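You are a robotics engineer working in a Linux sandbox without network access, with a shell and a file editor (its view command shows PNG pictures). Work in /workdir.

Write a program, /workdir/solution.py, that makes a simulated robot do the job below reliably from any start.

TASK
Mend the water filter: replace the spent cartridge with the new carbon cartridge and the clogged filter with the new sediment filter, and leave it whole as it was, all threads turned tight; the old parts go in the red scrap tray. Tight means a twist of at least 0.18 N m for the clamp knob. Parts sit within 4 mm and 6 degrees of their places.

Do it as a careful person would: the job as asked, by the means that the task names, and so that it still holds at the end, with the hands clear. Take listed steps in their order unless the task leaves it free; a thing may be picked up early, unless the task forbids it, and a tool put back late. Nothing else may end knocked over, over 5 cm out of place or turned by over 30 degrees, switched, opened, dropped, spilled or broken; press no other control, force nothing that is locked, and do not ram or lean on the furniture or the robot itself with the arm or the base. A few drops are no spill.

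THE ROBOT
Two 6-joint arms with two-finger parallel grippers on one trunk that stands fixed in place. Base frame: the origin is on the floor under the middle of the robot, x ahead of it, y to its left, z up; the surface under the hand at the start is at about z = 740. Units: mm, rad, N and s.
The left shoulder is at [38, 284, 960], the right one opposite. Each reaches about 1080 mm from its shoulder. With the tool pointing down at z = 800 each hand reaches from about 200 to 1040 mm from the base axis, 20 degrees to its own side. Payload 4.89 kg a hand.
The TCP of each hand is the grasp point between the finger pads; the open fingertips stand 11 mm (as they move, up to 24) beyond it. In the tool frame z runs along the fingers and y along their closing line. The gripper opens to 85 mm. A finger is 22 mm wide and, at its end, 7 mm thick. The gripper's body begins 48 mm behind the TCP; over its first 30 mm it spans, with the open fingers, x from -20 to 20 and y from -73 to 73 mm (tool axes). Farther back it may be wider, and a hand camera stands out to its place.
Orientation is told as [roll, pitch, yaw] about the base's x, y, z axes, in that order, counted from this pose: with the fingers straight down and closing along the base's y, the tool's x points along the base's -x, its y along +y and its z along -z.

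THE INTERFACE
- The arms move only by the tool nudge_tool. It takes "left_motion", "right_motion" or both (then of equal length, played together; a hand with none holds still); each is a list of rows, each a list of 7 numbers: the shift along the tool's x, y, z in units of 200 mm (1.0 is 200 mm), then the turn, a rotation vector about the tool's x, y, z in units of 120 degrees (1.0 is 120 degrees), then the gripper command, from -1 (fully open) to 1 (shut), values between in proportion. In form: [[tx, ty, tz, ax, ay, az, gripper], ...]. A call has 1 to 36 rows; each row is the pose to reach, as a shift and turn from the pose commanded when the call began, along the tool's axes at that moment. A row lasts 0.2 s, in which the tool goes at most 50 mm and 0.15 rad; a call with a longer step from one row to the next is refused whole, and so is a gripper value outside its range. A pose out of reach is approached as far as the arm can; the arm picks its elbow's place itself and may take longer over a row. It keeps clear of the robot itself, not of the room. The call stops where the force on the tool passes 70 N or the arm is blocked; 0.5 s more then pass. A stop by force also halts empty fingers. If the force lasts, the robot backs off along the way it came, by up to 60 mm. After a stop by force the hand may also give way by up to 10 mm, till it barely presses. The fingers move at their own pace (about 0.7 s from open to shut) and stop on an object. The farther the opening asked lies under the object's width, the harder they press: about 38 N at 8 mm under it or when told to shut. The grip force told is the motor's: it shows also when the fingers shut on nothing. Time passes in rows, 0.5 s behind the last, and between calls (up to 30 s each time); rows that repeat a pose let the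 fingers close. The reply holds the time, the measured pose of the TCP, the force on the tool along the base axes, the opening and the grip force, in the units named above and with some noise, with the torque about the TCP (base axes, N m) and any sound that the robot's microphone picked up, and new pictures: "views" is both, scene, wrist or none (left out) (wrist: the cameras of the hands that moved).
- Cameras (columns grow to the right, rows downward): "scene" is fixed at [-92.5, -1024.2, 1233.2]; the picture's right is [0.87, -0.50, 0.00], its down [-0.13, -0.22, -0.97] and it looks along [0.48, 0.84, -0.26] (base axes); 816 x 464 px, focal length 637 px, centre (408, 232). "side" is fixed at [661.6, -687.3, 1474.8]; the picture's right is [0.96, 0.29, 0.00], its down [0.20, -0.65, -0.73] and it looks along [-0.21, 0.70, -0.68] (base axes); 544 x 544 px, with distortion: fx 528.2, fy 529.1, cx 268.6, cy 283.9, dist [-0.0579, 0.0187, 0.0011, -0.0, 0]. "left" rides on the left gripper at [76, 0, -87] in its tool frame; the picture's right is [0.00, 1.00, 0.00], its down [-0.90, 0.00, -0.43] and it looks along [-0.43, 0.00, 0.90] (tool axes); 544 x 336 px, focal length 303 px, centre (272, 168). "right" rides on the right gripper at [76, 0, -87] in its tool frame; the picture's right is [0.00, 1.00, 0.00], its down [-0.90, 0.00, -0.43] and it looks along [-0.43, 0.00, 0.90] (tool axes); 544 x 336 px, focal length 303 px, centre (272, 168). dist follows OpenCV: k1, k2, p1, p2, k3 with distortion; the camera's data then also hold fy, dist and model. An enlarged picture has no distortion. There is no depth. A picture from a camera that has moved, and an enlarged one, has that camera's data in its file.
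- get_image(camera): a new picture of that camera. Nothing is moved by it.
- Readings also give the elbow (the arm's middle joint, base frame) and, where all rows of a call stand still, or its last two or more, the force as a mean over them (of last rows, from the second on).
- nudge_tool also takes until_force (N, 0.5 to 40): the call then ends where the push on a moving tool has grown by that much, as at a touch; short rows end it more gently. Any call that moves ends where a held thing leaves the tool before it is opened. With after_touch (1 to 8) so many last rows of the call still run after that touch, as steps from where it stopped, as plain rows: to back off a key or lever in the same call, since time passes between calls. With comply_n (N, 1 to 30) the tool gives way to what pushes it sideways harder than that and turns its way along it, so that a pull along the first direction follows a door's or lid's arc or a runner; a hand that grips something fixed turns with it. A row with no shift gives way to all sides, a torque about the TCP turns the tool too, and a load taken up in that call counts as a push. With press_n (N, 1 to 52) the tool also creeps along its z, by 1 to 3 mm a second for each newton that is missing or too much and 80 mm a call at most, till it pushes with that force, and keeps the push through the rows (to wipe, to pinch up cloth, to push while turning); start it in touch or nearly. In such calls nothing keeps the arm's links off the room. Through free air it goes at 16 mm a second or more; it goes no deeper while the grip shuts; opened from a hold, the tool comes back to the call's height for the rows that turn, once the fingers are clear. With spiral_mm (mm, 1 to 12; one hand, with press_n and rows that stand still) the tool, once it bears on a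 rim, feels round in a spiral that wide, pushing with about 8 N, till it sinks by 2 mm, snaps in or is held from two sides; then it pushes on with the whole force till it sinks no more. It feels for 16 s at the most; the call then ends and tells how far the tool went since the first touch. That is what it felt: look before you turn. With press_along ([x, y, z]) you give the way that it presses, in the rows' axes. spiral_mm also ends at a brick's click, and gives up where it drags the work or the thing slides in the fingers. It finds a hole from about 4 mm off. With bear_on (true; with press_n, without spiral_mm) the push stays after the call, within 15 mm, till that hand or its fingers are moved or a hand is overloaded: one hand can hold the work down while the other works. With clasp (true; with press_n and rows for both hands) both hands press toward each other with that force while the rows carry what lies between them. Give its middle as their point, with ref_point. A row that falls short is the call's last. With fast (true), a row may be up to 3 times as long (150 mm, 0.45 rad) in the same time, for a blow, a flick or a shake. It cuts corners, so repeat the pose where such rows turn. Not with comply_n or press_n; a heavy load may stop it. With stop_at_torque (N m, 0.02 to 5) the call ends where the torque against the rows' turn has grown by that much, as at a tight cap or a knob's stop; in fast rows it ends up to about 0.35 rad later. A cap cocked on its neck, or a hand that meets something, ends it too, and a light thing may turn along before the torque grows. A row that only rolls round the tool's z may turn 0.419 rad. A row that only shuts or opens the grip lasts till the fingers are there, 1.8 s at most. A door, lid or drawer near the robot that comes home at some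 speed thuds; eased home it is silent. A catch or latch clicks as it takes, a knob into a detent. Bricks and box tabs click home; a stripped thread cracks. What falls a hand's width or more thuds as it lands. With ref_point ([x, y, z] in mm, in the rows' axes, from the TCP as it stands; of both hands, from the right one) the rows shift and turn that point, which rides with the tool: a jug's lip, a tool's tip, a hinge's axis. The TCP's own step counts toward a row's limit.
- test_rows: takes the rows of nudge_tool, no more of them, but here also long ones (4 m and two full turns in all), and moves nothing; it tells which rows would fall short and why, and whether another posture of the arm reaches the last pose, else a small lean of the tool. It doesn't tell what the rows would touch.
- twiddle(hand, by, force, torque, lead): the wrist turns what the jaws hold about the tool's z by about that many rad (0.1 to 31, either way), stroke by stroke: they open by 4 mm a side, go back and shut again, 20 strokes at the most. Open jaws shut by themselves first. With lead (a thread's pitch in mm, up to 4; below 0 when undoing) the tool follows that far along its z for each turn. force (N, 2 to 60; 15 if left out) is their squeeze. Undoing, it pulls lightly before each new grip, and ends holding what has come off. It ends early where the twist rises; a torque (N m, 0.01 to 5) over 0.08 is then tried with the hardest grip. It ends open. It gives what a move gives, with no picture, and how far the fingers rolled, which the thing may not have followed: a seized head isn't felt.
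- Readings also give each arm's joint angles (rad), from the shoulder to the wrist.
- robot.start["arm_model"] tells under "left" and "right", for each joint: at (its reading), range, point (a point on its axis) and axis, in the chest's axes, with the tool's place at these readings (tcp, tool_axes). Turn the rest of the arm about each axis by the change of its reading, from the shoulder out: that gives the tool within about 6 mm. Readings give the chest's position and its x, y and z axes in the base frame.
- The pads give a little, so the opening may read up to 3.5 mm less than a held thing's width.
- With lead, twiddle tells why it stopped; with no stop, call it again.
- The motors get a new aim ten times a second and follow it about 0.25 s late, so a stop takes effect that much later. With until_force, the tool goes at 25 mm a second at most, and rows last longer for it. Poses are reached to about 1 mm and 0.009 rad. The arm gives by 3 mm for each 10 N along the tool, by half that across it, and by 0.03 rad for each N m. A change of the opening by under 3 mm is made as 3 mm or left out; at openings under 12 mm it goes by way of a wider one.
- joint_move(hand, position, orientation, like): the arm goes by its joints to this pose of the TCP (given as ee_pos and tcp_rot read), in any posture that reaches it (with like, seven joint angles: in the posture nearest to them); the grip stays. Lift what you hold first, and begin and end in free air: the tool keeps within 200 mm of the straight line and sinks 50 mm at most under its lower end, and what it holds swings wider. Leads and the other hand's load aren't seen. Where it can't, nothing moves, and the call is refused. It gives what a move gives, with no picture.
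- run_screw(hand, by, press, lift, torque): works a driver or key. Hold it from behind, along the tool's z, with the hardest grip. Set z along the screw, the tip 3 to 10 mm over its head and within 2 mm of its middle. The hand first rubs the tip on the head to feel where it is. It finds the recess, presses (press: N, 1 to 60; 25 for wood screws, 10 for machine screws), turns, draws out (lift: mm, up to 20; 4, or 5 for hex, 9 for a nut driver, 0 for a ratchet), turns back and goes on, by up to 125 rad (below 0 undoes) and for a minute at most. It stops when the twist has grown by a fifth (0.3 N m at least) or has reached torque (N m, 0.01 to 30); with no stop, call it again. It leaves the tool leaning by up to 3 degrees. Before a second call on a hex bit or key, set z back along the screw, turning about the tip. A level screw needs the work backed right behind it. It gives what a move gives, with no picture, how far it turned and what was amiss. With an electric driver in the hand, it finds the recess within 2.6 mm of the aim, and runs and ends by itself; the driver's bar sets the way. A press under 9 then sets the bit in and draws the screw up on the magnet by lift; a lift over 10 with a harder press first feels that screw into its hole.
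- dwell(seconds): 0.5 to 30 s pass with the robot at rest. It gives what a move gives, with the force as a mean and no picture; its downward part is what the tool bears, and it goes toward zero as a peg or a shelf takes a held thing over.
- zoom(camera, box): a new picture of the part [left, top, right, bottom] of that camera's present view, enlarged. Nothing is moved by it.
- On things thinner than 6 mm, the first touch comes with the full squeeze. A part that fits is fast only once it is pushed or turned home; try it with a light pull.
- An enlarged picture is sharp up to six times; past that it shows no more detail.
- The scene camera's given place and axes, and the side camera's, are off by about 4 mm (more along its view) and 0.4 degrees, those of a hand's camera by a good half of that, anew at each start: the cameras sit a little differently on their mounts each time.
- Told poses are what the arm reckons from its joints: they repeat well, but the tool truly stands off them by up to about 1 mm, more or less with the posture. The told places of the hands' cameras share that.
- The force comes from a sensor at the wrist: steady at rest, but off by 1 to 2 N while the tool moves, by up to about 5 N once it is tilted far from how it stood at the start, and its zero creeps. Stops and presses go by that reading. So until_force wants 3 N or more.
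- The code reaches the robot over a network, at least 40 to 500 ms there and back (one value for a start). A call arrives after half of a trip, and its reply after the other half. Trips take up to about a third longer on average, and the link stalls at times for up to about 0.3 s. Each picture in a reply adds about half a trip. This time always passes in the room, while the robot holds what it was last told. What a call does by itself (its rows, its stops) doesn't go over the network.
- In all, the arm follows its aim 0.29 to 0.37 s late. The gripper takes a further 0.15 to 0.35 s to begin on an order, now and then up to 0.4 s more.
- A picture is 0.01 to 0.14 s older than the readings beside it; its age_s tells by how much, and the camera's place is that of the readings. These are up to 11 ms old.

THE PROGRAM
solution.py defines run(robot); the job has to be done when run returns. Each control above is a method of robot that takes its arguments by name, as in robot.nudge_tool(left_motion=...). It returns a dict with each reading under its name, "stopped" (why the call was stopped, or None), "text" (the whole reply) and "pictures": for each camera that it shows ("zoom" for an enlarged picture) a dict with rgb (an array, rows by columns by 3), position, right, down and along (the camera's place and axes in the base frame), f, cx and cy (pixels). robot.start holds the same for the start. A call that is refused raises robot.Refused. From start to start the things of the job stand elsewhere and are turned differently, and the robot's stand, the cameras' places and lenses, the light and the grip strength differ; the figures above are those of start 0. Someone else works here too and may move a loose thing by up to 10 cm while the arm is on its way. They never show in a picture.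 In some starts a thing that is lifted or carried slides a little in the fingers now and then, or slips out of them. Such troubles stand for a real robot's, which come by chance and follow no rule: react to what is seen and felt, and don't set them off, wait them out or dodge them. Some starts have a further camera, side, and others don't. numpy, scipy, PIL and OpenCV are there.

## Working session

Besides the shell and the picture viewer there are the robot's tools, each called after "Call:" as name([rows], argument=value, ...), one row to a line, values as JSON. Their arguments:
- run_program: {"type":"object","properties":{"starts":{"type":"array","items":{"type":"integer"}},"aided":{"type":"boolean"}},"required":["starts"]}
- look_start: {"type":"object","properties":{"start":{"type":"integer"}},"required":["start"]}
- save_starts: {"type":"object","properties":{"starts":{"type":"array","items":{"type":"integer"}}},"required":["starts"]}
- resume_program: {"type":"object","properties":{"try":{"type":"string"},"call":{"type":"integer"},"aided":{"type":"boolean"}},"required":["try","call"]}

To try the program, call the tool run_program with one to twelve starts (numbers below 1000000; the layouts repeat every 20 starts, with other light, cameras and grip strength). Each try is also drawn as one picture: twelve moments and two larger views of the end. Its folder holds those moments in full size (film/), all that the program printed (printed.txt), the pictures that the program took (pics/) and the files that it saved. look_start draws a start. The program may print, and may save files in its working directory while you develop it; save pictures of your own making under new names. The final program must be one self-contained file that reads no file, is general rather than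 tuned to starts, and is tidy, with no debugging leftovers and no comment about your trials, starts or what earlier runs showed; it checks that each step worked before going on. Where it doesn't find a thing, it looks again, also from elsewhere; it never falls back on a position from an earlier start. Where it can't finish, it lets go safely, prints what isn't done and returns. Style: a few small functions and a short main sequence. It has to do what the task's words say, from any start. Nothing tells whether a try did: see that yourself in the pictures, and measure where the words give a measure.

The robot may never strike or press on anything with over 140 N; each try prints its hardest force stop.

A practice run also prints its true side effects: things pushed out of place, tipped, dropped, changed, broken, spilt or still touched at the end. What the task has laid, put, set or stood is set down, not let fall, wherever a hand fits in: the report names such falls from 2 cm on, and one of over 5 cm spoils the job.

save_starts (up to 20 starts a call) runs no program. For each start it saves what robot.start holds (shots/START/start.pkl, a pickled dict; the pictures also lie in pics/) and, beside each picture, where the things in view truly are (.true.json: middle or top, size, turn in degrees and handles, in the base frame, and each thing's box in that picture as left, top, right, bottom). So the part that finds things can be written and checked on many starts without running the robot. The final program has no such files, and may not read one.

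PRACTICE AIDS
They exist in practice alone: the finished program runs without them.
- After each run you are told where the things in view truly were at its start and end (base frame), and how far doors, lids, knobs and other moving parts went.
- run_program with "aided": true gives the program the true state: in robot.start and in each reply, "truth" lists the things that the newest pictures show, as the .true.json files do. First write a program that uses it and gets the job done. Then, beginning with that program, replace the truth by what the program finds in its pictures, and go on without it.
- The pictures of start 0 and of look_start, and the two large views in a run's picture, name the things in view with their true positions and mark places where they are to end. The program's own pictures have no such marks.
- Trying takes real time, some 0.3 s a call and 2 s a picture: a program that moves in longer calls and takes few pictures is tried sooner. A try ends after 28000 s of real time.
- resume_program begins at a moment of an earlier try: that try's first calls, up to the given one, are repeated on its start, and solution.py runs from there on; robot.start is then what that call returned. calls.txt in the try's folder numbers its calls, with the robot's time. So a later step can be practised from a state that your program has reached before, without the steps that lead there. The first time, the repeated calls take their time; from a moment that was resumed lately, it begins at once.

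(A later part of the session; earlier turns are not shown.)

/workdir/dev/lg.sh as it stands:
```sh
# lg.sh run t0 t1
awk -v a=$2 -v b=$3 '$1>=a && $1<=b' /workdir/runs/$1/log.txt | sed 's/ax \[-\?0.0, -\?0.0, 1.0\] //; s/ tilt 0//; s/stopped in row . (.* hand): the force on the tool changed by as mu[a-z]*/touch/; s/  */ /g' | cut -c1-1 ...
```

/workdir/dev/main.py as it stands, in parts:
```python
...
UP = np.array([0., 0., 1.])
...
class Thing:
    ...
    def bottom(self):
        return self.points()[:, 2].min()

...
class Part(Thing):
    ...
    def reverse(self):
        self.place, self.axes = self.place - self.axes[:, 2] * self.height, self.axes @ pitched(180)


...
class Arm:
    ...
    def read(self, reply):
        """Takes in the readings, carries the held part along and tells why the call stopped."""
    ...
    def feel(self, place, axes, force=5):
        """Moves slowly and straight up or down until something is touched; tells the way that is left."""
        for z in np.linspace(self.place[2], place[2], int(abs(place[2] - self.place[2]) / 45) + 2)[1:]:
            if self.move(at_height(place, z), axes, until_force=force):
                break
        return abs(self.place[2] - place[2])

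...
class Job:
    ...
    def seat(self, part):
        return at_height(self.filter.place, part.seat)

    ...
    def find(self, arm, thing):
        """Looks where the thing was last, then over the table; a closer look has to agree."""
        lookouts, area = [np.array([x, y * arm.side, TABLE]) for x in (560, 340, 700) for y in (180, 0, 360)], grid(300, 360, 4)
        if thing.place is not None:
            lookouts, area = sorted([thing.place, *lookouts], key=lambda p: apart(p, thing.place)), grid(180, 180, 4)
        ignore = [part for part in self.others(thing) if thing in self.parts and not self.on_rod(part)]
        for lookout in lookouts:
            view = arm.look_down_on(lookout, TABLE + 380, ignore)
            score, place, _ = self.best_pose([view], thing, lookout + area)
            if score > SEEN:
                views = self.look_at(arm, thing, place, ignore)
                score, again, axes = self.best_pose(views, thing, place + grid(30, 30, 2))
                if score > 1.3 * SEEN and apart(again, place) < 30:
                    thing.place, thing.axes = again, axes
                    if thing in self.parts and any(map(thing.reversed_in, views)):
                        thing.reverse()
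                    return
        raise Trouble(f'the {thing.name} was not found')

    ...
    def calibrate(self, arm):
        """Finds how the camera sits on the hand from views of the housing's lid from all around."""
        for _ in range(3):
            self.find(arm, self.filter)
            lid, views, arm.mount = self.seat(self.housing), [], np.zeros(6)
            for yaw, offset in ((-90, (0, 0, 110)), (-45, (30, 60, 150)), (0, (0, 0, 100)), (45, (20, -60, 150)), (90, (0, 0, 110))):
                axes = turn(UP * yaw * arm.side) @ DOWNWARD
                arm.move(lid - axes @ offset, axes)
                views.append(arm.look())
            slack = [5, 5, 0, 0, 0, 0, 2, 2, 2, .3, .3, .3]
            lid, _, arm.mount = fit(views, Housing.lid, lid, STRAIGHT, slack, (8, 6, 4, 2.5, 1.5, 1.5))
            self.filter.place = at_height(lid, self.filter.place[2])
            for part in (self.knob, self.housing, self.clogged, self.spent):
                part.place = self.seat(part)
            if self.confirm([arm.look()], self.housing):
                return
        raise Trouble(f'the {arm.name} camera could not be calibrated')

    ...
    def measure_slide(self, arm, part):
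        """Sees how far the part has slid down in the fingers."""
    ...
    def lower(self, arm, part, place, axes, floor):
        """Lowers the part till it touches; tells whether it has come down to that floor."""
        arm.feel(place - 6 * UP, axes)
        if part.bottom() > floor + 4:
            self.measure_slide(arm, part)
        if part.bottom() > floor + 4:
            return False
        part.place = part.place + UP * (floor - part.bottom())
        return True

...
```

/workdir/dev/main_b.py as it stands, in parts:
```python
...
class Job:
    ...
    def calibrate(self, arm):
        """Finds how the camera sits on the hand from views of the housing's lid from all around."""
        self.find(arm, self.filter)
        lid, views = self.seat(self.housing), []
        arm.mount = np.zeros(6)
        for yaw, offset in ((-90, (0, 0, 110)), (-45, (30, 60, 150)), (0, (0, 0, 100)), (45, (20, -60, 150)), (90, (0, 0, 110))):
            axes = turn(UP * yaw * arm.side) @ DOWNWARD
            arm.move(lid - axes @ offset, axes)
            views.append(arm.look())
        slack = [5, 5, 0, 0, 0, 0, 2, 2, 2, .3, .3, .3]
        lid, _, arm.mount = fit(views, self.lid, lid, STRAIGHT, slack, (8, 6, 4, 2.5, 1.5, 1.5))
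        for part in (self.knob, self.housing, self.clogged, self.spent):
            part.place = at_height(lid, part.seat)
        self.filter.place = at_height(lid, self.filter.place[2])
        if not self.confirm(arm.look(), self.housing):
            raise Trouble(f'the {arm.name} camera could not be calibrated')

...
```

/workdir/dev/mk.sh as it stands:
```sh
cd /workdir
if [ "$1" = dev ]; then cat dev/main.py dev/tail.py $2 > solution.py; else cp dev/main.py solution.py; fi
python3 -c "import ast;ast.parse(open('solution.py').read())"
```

```bash
cd /workdir/dev; python3 - <<'E'
s=open('main.py').read()
def rep(a,b):
    global s
    assert s.count(a)==1,(s.count(a),a); s=s.replace(a,b)
rep("""                        thing.reverse()
                    return
""","""                        thing.reverse()
                    return views
""")
rep('''"""Looks where the thing was last, then over the table; a closer look has to agree."""''','''"""Looks where the thing was last, then over the table; gives the nearer views that had to agree."""''')
rep("""            self.find(arm, self.filter)
            lid, views, arm.mount = self.seat(self.housing), [], np.zeros(6)
""","""            arm.mount = np.zeros(6)
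            views = self.find(arm, self.filter)
            lid = self.seat(self.housing)
""")
open('main.py','w').write(s)
E
sh mk.sh dev
```

```text
(no output)
```

Call:
run_program(starts=[100,101,102,103,104,105,106,107,108,109])

```text
start 100: the program ran to its end; ended at 849 s after 377 calls; force stops 0; side effects: none; picture: runs/024_start100/film.png
truly, at the start (base frame, mm): water filter middle [560.0, -8.0, 827.0], turned -76.0 degrees; carbon cartridge middle [549.0, 224.0, 781.0], turned -80.0 degrees; sediment filter middle [533.0, 313.0, 765.0], turned -80.0 degrees; clear housing middle [553.0, 24.0, 834.0], turned -76.0 degrees; clamp knob middle [553.0, 24.0, 909.0], turned -76.0 degrees; spent cartridge middle [553.0, 24.0, 807.0], turned -76.0 degrees; clogged filter middle [553.0, 24.0, 866.0], turned -76.0 degrees; filter scrap top [490.0, -242.0, 744.0], turned -68.0 degrees; red scrap tray middle [490.0, -242.0, 755.0], turned -68.0 degrees
truly, at the end (base frame, mm): water filter middle [561.0, -6.0, 827.0], turned -77.0 degrees; carbon cartridge middle [554.0, 26.0, 807.0], turned -56.0 degrees; sediment filter middle [552.0, 25.0, 866.0], turned -45.0 degrees; clear housing middle [553.0, 26.0, 834.0], turned -67.0 degrees; clamp knob middle [553.0, 25.0, 909.0], turned -93.0 degrees; spent cartridge middle [474.0, -208.0, 781.0], turned -136.0 degrees; clogged filter middle [501.0, -276.0, 765.0], turned -123.0 degrees; filter scrap top [490.0, -242.0, 744.0], turned -68.0 degrees; red scrap tray middle [490.0, -242.0, 755.0], turned -68.0 degrees
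 519.4 TROUBLE the carbon cartridge is not in its place
The filter is mended.

start 101: the program ran to its end; ended at 825 s after 291 calls; force stops 0; side effects: none; picture: runs/024_start101/film.png
truly, at the start (base frame, mm): water filter middle [598.0, -40.0, 827.0], turned -134.0 degrees; carbon cartridge middle [567.0, 223.0, 781.0], turned -115.0 degrees; sediment filter middle [605.0, 304.0, 765.0], turned -115.0 degrees; clear housing middle [621.0, -16.0, 834.0], turned -134.0 degrees; clamp knob middle [621.0, -16.0, 909.0], turned -134.0 degrees; spent cartridge middle [621.0, -16.0, 807.0], turned -134.0 degrees; clogged filter middle [621.0, -16.0, 866.0], turned -134.0 degrees; filter scrap top [572.0, -288.0, 744.0], turned -57.0 degrees; red scrap tray middle [572.0, -288.0, 755.0], turned -57.0 degrees; grey tray middle [658.0, 230.0, 747.0], turned -115.0 degrees
truly, at the end (base frame, mm): water filter middle [598.0, -40.0, 827.0], turned -134.0 degrees; carbon cartridge middle [621.0, -16.0, 807.0], turned -164.0 degrees; sediment filter middle [620.0, -16.0, 866.0], turned -100.0 degrees; clear housing middle [622.0, -16.0, 834.0], turned -134.0 degrees; clamp knob middle [621.0, -16.0, 909.0], turned -156.0 degrees; spent cartridge middle [551.0, -260.0, 781.0], turned -126.0 degrees; clogged filter middle [593.0, -319.0, 765.0], turned 173.0 degrees; filter scrap top [572.0, -288.0, 744.0], turned -57.0 degrees
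The filter is mended.

start 102: the program ran to its end; ended at 821 s after 312 calls; force stops 0; side effects: none; picture: runs/024_start102/film.png
truly, at the start (base frame, mm): water filter middle [445.0, 45.0, 827.0], turned -93.0 degrees; carbon cartridge middle [547.0, 251.0, 781.0], turned -93.0 degrees; sediment filter middle [552.0, 340.0, 765.0], turned -93.0 degrees; clear housing middle [447.0, 77.0, 834.0], turned -93.0 degrees; clamp knob middle [447.0, 77.0, 909.0], turned -93.0 degrees; spent cartridge middle [447.0, 77.0, 807.0], turned -93.0 degrees; clogged filter middle [447.0, 77.0, 866.0], turned -93.0 degrees; filter scrap top [488.0, -256.0, 744.0], turned -111.0 degrees; red scrap tray middle [488.0, -256.0, 755.0], turned -111.0 degrees; grey tray middle [629.0, 291.0, 747.0], turned -93.0 degrees
truly, at the end (base frame, mm): water filter middle [445.0, 45.0, 827.0], turned -93.0 degrees; carbon cartridge middle [448.0, 77.0, 807.0], turned -136.0 degrees; sediment filter middle [447.0, 77.0, 866.0], turned -114.0 degrees; clear housing middle [447.0, 77.0, 834.0], turned -83.0 degrees; clamp knob middle [447.0, 77.0, 909.0], turned -98.0 degrees; spent cartridge middle [501.0, -222.0, 781.0], turned -47.0 degrees; clogged filter middle [474.0, -288.0, 765.0], turned -34.0 degrees; filter scrap top [488.0, -256.0, 744.0], turned -111.0 degrees; red scrap tray middle [488.0, -256.0, 755.0], turned -111.0 degrees
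The filter is mended.

start 103: the program ran to its end; ended at 878 s after 298 calls; force stops 0; side effects: none; picture: runs/024_start103/film.png
truly, at the start (base frame, mm): water filter middle [576.0, -30.0, 827.0], turned -79.0 degrees; carbon cartridge middle [538.0, 224.0, 781.0], turned -101.0 degrees; sediment filter middle [554.0, 312.0, 765.0], turned -101.0 degrees; clear housing middle [569.0, 2.0, 834.0], turned -79.0 degrees; clamp knob middle [569.0, 2.0, 909.0], turned -79.0 degrees; spent cartridge middle [569.0, 2.0, 807.0], turned -79.0 degrees; clogged filter middle [569.0, 2.0, 866.0], turned -79.0 degrees; filter scrap top [581.0, -267.0, 744.0], turned -75.0 degrees; grey tray middle [625.0, 253.0, 747.0], turned -101.0 degrees; red scrap tray middle [581.0, -267.0, 755.0], turned -75.0 degrees
truly, at the end (base frame, mm): water filter middle [576.0, -30.0, 827.0], turned -79.0 degrees; carbon cartridge middle [571.0, 2.0, 807.0], turned -138.0 degrees; sediment filter middle [569.0, 2.0, 866.0], turned -134.0 degrees; clear housing middle [569.0, 1.0, 834.0], turned -73.0 degrees; clamp knob middle [569.0, 2.0, 909.0], turned -96.0 degrees; spent cartridge middle [571.0, -232.0, 781.0], turned -151.0 degrees; clogged filter middle [590.0, -302.0, 765.0], turned 0.0 degrees; filter scrap top [581.0, -267.0, 744.0], turned -75.0 degrees
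The filter is mended.

start 104: the program ran to its end; ended at 824 s after 309 calls; force stops 0; side effects: none; picture: runs/024_start104/film.png
truly, at the start (base frame, mm): water filter middle [561.0, -35.0, 827.0], turned -60.0 degrees; carbon cartridge middle [527.0, 196.0, 781.0], turned -85.0 degrees; sediment filter middle [519.0, 286.0, 765.0], turned -85.0 degrees; clear housing middle [545.0, -7.0, 834.0], turned -60.0 degrees; clamp knob middle [545.0, -7.0, 909.0], turned -60.0 degrees; spent cartridge middle [545.0, -7.0, 807.0], turned -60.0 degrees; clogged filter middle [545.0, -7.0, 866.0], turned -60.0 degrees; filter scrap top [561.0, -291.0, 744.0], turned -80.0 degrees; red scrap tray middle [561.0, -291.0, 755.0], turned -80.0 degrees; grey tray middle [603.0, 248.0, 747.0], turned -85.0 degrees
truly, at the end (base frame, mm): water filter middle [561.0, -35.0, 827.0], turned -60.0 degrees; carbon cartridge middle [546.0, -8.0, 807.0], turned -139.0 degrees; sediment filter middle [546.0, -7.0, 866.0], turned -83.0 degrees; clear housing middle [545.0, -6.0, 834.0], turned -54.0 degrees; clamp knob middle [545.0, -7.0, 909.0], turned -97.0 degrees; spent cartridge middle [554.0, -255.0, 781.0], turned -131.0 degrees; clogged filter middle [567.0, -327.0, 765.0], turned 5.0 degrees; filter scrap top [561.0, -291.0, 744.0], turned -80.0 degrees; red scrap tray middle [561.0, -291.0, 755.0], turned -80.0 degrees
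The filter is mended.

start 105: the program ran to its end; ended at 875 s after 347 calls; force stops 0; side effects: none; picture: runs/024_start105/film.png
truly, at the start (base frame, mm): water filter middle [573.0, -27.0, 827.0], turned -117.0 degrees; carbon cartridge middle [581.0, 185.0, 781.0], turned -86.0 degrees; sediment filter middle [574.0, 275.0, 765.0], turned -86.0 degrees; clear housing middle [588.0, 2.0, 834.0], turned -117.0 degrees; clamp knob middle [588.0, 2.0, 909.0], turned -117.0 degrees; spent cartridge middle [588.0, 2.0, 807.0], turned -117.0 degrees; clogged filter middle [588.0, 2.0, 866.0], turned -117.0 degrees; filter scrap top [680.0, -265.0, 744.0], turned -89.0 degrees; red scrap tray middle [680.0, -265.0, 755.0], turned -89.0 degrees; grey tray middle [657.0, 236.0, 747.0], turned -86.0 degrees
truly, at the end (base frame, mm): water filter middle [573.0, -26.0, 827.0], turned -117.0 degrees; carbon cartridge middle [589.0, 3.0, 807.0], turned -143.0 degrees; sediment filter middle [588.0, 4.0, 866.0], turned -57.0 degrees; clear housing middle [588.0, 3.0, 834.0], turned -109.0 degrees; clamp knob middle [588.0, 3.0, 909.0], turned -155.0 degrees; spent cartridge middle [677.0, -229.0, 781.0], turned -25.0 degrees; clogged filter middle [679.0, -301.0, 765.0], turned -80.0 degrees; filter scrap top [680.0, -265.0, 744.0], turned -89.0 degrees
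The filter is mended.

start 106: the program ran to its end; ended at 826 s after 308 calls; force stops 0; side effects: none; picture: runs/024_start106/film.png
truly, at the start (base frame, mm): water filter middle [704.0, -26.0, 827.0], turned -119.0 degrees; carbon cartridge middle [560.0, 203.0, 781.0], turned -78.0 degrees; sediment filter middle [541.0, 291.0, 765.0], turned -78.0 degrees; clear housing middle [720.0, 2.0, 834.0], turned -119.0 degrees; clamp knob middle [720.0, 2.0, 909.0], turned -119.0 degrees; spent cartridge middle [720.0, 2.0, 807.0], turned -119.0 degrees; clogged filter middle [720.0, 2.0, 866.0], turned -119.0 degrees; filter scrap top [687.0, -269.0, 744.0], turned -55.0 degrees; grey tray middle [629.0, 264.0, 747.0], turned -78.0 degrees
truly, at the end (base frame, mm): water filter middle [704.0, -26.0, 827.0], turned -119.0 degrees; carbon cartridge middle [721.0, 2.0, 807.0], turned -143.0 degrees; sediment filter middle [719.0, 3.0, 866.0], turned -110.0 degrees; clear housing middle [719.0, 3.0, 834.0], turned -117.0 degrees; clamp knob middle [720.0, 2.0, 909.0], turned -156.0 degrees; spent cartridge middle [665.0, -239.0, 781.0], turned -124.0 degrees; clogged filter middle [706.0, -298.0, 765.0], turned 174.0 degrees; filter scrap top [687.0, -269.0, 744.0], turned -55.0 degrees
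The filter is mended.

start 107: the program ran to its end; ended at 835 s after 317 calls; force stops 0; side effects: none; picture: runs/024_start107/film.png
truly, at the start (base frame, mm): water filter middle [676.0, -29.0, 827.0], turned -68.0 degrees; carbon cartridge middle [576.0, 188.0, 781.0], turned -99.0 degrees; sediment filter middle [590.0, 277.0, 765.0], turned -99.0 degrees; clear housing middle [664.0, 1.0, 834.0], turned -68.0 degrees; clamp knob middle [664.0, 1.0, 909.0], turned -68.0 degrees; spent cartridge middle [664.0, 1.0, 807.0], turned -68.0 degrees; clogged filter middle [664.0, 1.0, 866.0], turned -68.0 degrees; filter scrap top [598.0, -288.0, 744.0], turned -96.0 degrees; red scrap tray middle [598.0, -288.0, 755.0], turned -96.0 degrees; grey tray middle [662.0, 220.0, 747.0], turned -99.0 degrees
truly, at the end (base frame, mm): water filter middle [676.0, -29.0, 827.0], turned -69.0 degrees; carbon cartridge middle [663.0, 2.0, 807.0], turned -137.0 degrees; sediment filter middle [663.0, 2.0, 866.0], turned -130.0 degrees; clear housing middle [663.0, 2.0, 834.0], turned -63.0 degrees; clamp knob middle [664.0, 1.0, 909.0], turned -97.0 degrees; spent cartridge middle [599.0, -251.0, 781.0], turned -22.0 degrees; clogged filter middle [592.0, -323.0, 765.0], turned -15.0 degrees; filter scrap top [598.0, -288.0, 744.0], turned -96.0 degrees
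The filter is mended.

start 108: the program ran to its end; ended at 897 s after 335 calls; force stops 0; side effects: none; picture: runs/024_start108/film.png
truly, at the start (base frame, mm): water filter middle [469.0, 3.0, 827.0], turned -67.0 degrees; carbon cartridge middle [490.0, 236.0, 781.0], turned -101.0 degrees; sediment filter middle [506.0, 325.0, 765.0], turned -101.0 degrees; clear housing middle [457.0, 33.0, 834.0], turned -67.0 degrees; clamp knob middle [457.0, 33.0, 909.0], turned -67.0 degrees; spent cartridge middle [457.0, 33.0, 807.0], turned -67.0 degrees; clogged filter middle [457.0, 33.0, 866.0], turned -67.0 degrees; filter scrap top [584.0, -243.0, 744.0], turned -54.0 degrees; red scrap tray middle [584.0, -243.0, 755.0], turned -54.0 degrees; grey tray middle [577.0, 266.0, 747.0], turned -101.0 degrees; leaflet middle [855.0, 79.0, 873.0], turned -85.0 degrees
truly, at the end (base frame, mm): water filter middle [469.0, 3.0, 827.0], turned -67.0 degrees; carbon cartridge middle [456.0, 32.0, 807.0], turned -145.0 degrees; sediment filter middle [456.0, 33.0, 866.0], turned -88.0 degrees; clear housing middle [456.0, 33.0, 834.0], turned -63.0 degrees; clamp knob middle [457.0, 33.0, 909.0], turned -94.0 degrees; spent cartridge middle [563.0, -213.0, 781.0], turned -111.0 degrees; clogged filter middle [604.0, -273.0, 765.0], turned -112.0 degrees; filter scrap top [584.0, -243.0, 744.0], turned -54.0 degrees
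 549.9 TROUBLE the sediment filter is not between the fingers
The filter is mended.

start 109: the program ran to its end; ended at 927 s after 337 calls; force stops 0; side effects: none; picture: runs/024_start109/film.png
truly, at the start (base frame, mm): water filter middle [502.0, -16.0, 827.0], turned -100.0 degrees; carbon cartridge middle [493.0, 207.0, 781.0], turned -79.0 degrees; sediment filter middle [477.0, 295.0, 765.0], turned -79.0 degrees; clear housing middle [508.0, 16.0, 834.0], turned -100.0 degrees; clamp knob middle [508.0, 16.0, 909.0], turned -100.0 degrees; spent cartridge middle [508.0, 16.0, 807.0], turned -100.0 degrees; clogged filter middle [508.0, 16.0, 866.0], turned -100.0 degrees; filter scrap top [553.0, -251.0, 744.0], turned -101.0 degrees; grey tray middle [564.0, 266.0, 747.0], turned -79.0 degrees; red scrap tray middle [553.0, -251.0, 755.0], turned -101.0 degrees
truly, at the end (base frame, mm): water filter middle [501.0, -16.0, 827.0], turned -102.0 degrees; carbon cartridge middle [510.0, 16.0, 807.0], turned -149.0 degrees; sediment filter middle [508.0, 15.0, 866.0], turned -96.0 degrees; clear housing middle [508.0, 17.0, 834.0], turned -96.0 degrees; clamp knob middle [508.0, 16.0, 909.0], turned -97.0 degrees; spent cartridge middle [560.0, -214.0, 781.0], turned -42.0 degrees; clogged filter middle [545.0, -286.0, 765.0], turned -90.0 degrees; filter scrap top [553.0, -251.0, 744.0], turned -101.0 degrees
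 521.9    stop left stopped in row 5 (left hand): the held thing left the tool; the comman [493.3, 206.0, 995.6] [3.0, 1.3, -3.9]
 521.9 TROUBLE the carbon cartridge slipped out of the fingers
The filter is mended.
```

```bash
cd /workdir; grep -h " tight" runs/024_*/log.txt | cut -c1-120; sh dev/lg.sh 024_start100 470 600 | cut -c1-120;  sh dev/lg.sh 024_start108 530 590 | cut -c1-120; cat runs/024_start109/printed.txt
```

```text
 840.9 tight [0.0, 0.03, 0.01, 0.0, 0.01, 0.01, 0.0, -0.14, 0.3] [553.2, 25.1, 927.9]
 815.3 tight [-0.01, 0.0, 0.0, -0.01, 0.01, -0.01, 0.0, 0.0, 0.36] [620.9, -16.8, 927.0]
 812.2 tight [-0.02, -0.01, -0.02, -0.02, -0.02, -0.03, -0.04, -0.23, 0.3] [447.0, 77.3, 925.1]
 866.6 tight [0.02, 0.0, 0.01, 0.01, 0.01, 0.0, -0.08, 0.15, 0.41] [569.5, 1.8, 926.9]
 815.2 tight [0.01, 0.01, 0.01, 0.0, -0.01, 0.01, -0.02, 0.26, 0.46] [545.5, -6.8, 928.1]
 865.9 tight [-0.02, -0.01, 0.02, -0.03, 0.01, -0.02, -0.12, 0.23, 0.41] [587.6, 2.4, 927.1]
 816.5 tight [0.0, 0.0, 0.0, 0.0, -0.01, 0.0, 0.0, -0.1, 0.3] [720.1, 3.4, 926.3]
 825.9 tight [0.01, 0.01, 0.01, 0.02, 0.01, 0.12, 0.12, 0.26, 0.42] [663.5, 1.2, 927.8]
 888.2 tight [0.0, -0.01, 0.01, 0.0, -0.01, -0.02, -0.01, -0.18, 0.29] [456.2, 32.5, 929.2]
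 916.9 tight [0.01, 0.03, 0.0, 0.0, -0.15, 0.13, -0.02, -0.01, 0.32] [508.0, 16.1, 928.6]
 472.1 stop left touch [553.7, 23.0, 966.6] [-1.2, -0.7, -0.9]
 472.1 #51 carbon cartridge q 0.57 [553.88, 23.66, 990.11] yaw 24 
 472.1 #51 slide carbon cartridge top over tcp 23.51 z 990.11 
 477.7 stop left touch [552.4, 24.3, 949.6] [-3.5, -1.7, -1.4]
 477.7 #52 carbon cartridge q 0.62 [552.98, 24.8, 973.58] ax [0.01, 0.0, 1.0] yaw 24 
 477.7 #52 slide carbon cartridge top over tcp 23.98 z 973.58 
 482.7 stop left touch [551.6, 24.9, 949.3] [-0.7, -1.3, -1.8]
 482.7 #53 carbon cartridge q 0.61 [552.07, 25.35, 972.88] ax [0.0, 0.01, 1.0] yaw 24 
 482.7 #53 slide carbon cartridge top over tcp 23.58 z 972.88 
 494.6 stop left touch [551.3, 24.2, 825.5] [-0.9, -1.2, -1.6]
 494.6 #54 carbon cartridge q 0.51 [551.54, 24.19, 851.65] yaw 24 
 494.6 #54 slide carbon cartridge top over tcp 26.15 z 851.65 
 499.6 stop left touch [552.3, 22.9, 825.0] [-0.6, -1.1, -1.3]
 499.6 #55 carbon cartridge q 0.48 [552.79, 23.42, 850.64] ax [0.01, 0.0, 1.0] yaw 24 
 499.6 #55 slide carbon cartridge top over tcp 25.64 z 850.64 
 504.7 stop left touch [552.7, 23.2, 825.0] [-4.6, 1.6, -0.6]
 504.7 #56 carbon cartridge q 0.53 [552.89, 23.59, 850.01] yaw 24 
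 504.7 #56 slide carbon cartridge top over tcp 25.01 z 850.01 
 508.6 stop left touch [554.8, 23.9, 828.5] [-6.1, 1.9, -1.5]
 508.6 #57 carbon cartridge q 0.61 [555.87, 24.02, 849.15] yaw 24 
 508.6 #57 slide carbon cartridge top over tcp 20.65 z 849.15 
 513.8 stop left touch [554.6, 25.7, 824.8] [-2.6, -3.3, -1.1]
 513.8 on carbon cartridge [2.24, 1.89, 0.09] F [-2.6, -3.3, -1.1]
 519.4 #58 carbon cartridge q 0.75 [555.57, 25.82, 845.09] yaw 23 
 519.4 TROUBLE the carbon cartridge is not in its place
 529.2 #60 water filter q 0.74 [553.62, 24.88, 782.0] yaw -77 
 530.9 #61 carbon cartridge q 0.65 [555.9, 25.96, 845.0] yaw -3 
 530.9 #61 carbon cartridge q 0.31 [561.77, 52.62, 793.0] ax [0.27, 0.96, 0.0] yaw 74 
 530.9 #61 carbon cartridge q 0.62 [554.98, 25.8, 845.0] yaw -4 
 535.6 #63 carbon cartridge q 0.68 [555.66, 25.83, 845.0] yaw -3 
 535.6 #63 carbon cartridge q 0.27 [568.49, 45.48, 793.0] ax [0.97, 0.23, 0.0] yaw 14 
 535.6 #63 carbon cartridge q 0.65 [555.43, 25.82, 845.0] yaw -2 
 535.6 found carbon cartridge [555.66, 25.83, 845.0] [0.0, 0.0, 1.0] 
 535.6 BROUGHT carbon cartridge [2.03, 0.96, 0.0]
 535.6 pose [532.88, 313.8, 774.0] heading -49.95 room 4.59
 540.8 #64 sediment filter q 0.76 [533.83, 313.25, 786.0] yaw 14 
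 540.8 pose [533.83, 313.25, 774.0] heading -46.43 room 2.41
 550.1 #65 sediment filter q 0.5 [533.79, 312.79, 786.0] yaw 16 
 551.8 took sediment filter [533.8, 313.2, 774.5] w 46.0 F [-0.6, -0.5, 0.0]
 559.2 #67 water filter q 0.78 [554.14, 24.25, 782.0] yaw -77 
 559.2 pose [553.87, 24.31, 875.55] heading -12.0 room 35.8
 561.1 #68 sediment filter q 0.65 [553.95, 25.8, 1003.51] yaw 48 
 561.1 #68 slide sediment filter top over tcp 12.11 z 1003.51 
 572.0 stop left touch [554.1, 24.6, 875.5] [-0.2, -0.6, 0.5]
 572.0 on sediment filter [0.19, 0.32, 0.12] F [-0.2, -0.6, 0.5]
 577.3 #69 sediment filter q 0.69 [553.65, 24.61, 887.12] yaw 53 
 577.3 BROUGHT sediment filter [-0.49, 0.35, 0.12]
 577.3 pose [617.66, 314.15, 852.14] heading -17.33 room 59.13
 582.4 #70 housing q 0.8 [617.38, 314.24, 872.14] yaw 1 
 582.4 pose [617.48, 314.22, 852.14] heading -17.26 room 59.07
 591.0 #71 housing q 0.42 [617.7, 314.24, 872.14] yaw -4 
 592.5 took housing [617.8, 313.9, 851.3] w 57.2 F [-0.4, -0.7, -0.1]
 532.9 #49 carbon cartridge q 0.7 [455.79, 31.24, 845.09] yaw -45 
 532.9 BROUGHT carbon cartridge [-1.12, -0.45, 0.09]
 532.9 pose [506.78, 324.58, 774.0] heading 19.09 room 7.09
 539.4 #50 sediment filter q 0.86 [507.21, 324.0, 786.0] yaw 11 
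 539.4 pose [507.21, 324.0, 774.0] heading 17.42 room 6.03
 549.9 #51 sediment filter q 0.04 [505.04, 324.1, 786.0] yaw 11 
 549.9 TROUBLE the sediment filter is not between the fingers
 562.4 #53 water filter q 0.82 [456.51, 31.55, 782.0] yaw -67 
 565.8 #54 sediment filter q 0.85 [509.93, 237.23, 786.0] yaw 2 
 565.8 #54 sediment filter q 0.47 [527.68, 251.4, 767.0] ax [0.56, 0.83, 0.0] yaw 56 
 565.8 #54 sediment filter q 0.24 [456.26, 30.78, 887.0] yaw -1 
 571.2 #56 sediment filter q 0.83 [510.52, 238.1, 786.0] yaw 9 
 571.2 #56 sediment filter q 0.32 [520.32, 257.62, 767.0] ax [0.26, 0.97, 0.0] yaw 75 
 571.2 #56 sediment filter q 0.06 [456.31, 30.69, 887.0] yaw 0 
 571.2 found sediment filter [510.52, 238.1, 786.0] [0.0, 0.0, 1.0] 
 571.2 pose [510.52, 238.1, 774.0] heading -20.99 room 1.77
 576.5 #57 sediment filter q 0.78 [511.12, 237.27, 786.0] yaw 9 
 576.5 pose [511.12, 237.27, 774.0] heading -20.87 room 1.19
 581.8 #58 sediment filter q 0.72 [510.7, 237.38, 786.0] yaw 10 
 583.7 took sediment filter [511.0, 237.6, 773.8] w 45.2 F [0.5, 0.4, 0.7]
 521.9    stop left stopped in row 5 (left hand): the held thing left the tool; the comman [493.3, 206.0, 995.6] [3.0, 1.3, -3.9]
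 521.9 TROUBLE the carbon cartridge slipped out of the fingers
The filter is mended.
```

View /workdir/runs/024_start100/film.png

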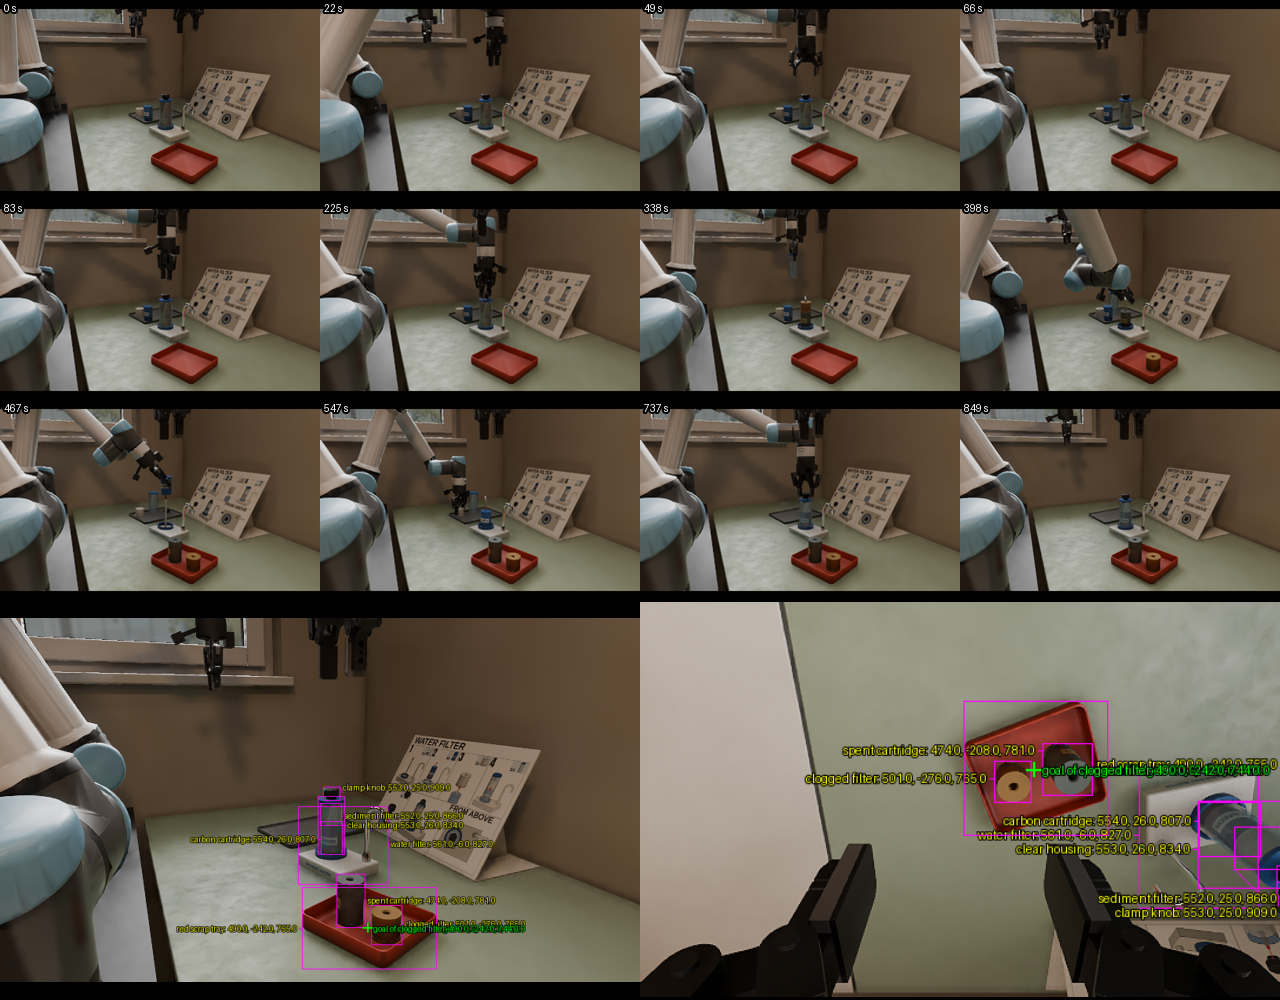

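```bash
cd /workdir/dev; python3 - <<'E'
s=open('main.py').read()
def rep(a,b):
    global s
    assert s.count(a)==1,(s.count(a),a); s=s.replace(a,b)
rep("""        arm.feel(place - 6 * UP, axes)
        if part.bottom() > floor + 4:
            self.measure_slide(arm, part)
        if part.bottom() > floor + 4:
            return False
""","""        highest = floor + (4 if part is self.knob else 7)
        arm.feel(place - 6 * UP, axes)
        if part.bottom() > highest:
            self.measure_slide(arm, part)
        if part.bottom() > highest:
            return False
""")
open('main.py','w').write(s)
E
sh mk.sh dev; grep -h -B1 " on housing" ../runs/02[234]_*/log.txt | grep stop | sed 's/.*much//' | awk '{print $3}' | sort -n | tr '\n' ' '; echo; grep -h -B9 " on housing" ../runs/02[234]_*/log.txt | grep stop | sed 's/.*much//' | awk '{print int($3)}' | sort -n | uniq -c | tr -s ' \n' ' '
```

```text
876.9] 877.5] 877.5] 877.9] 877.9] 878.0] 878.1] 878.2] 878.4] 878.5] 878.6] 878.7] 878.8] 878.9] 879.1] 879.1] 879.2] 880.0] 880.1] 880.8] 881.4] 881.9] 883.2] 886.7] 886.9] 900.3] 
 1 876 4 877 9 878 3 879 3 880 2 881 1 883 2 886 3 887 1 895 11 897 7 898 1 899 1 900 2 909 
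```

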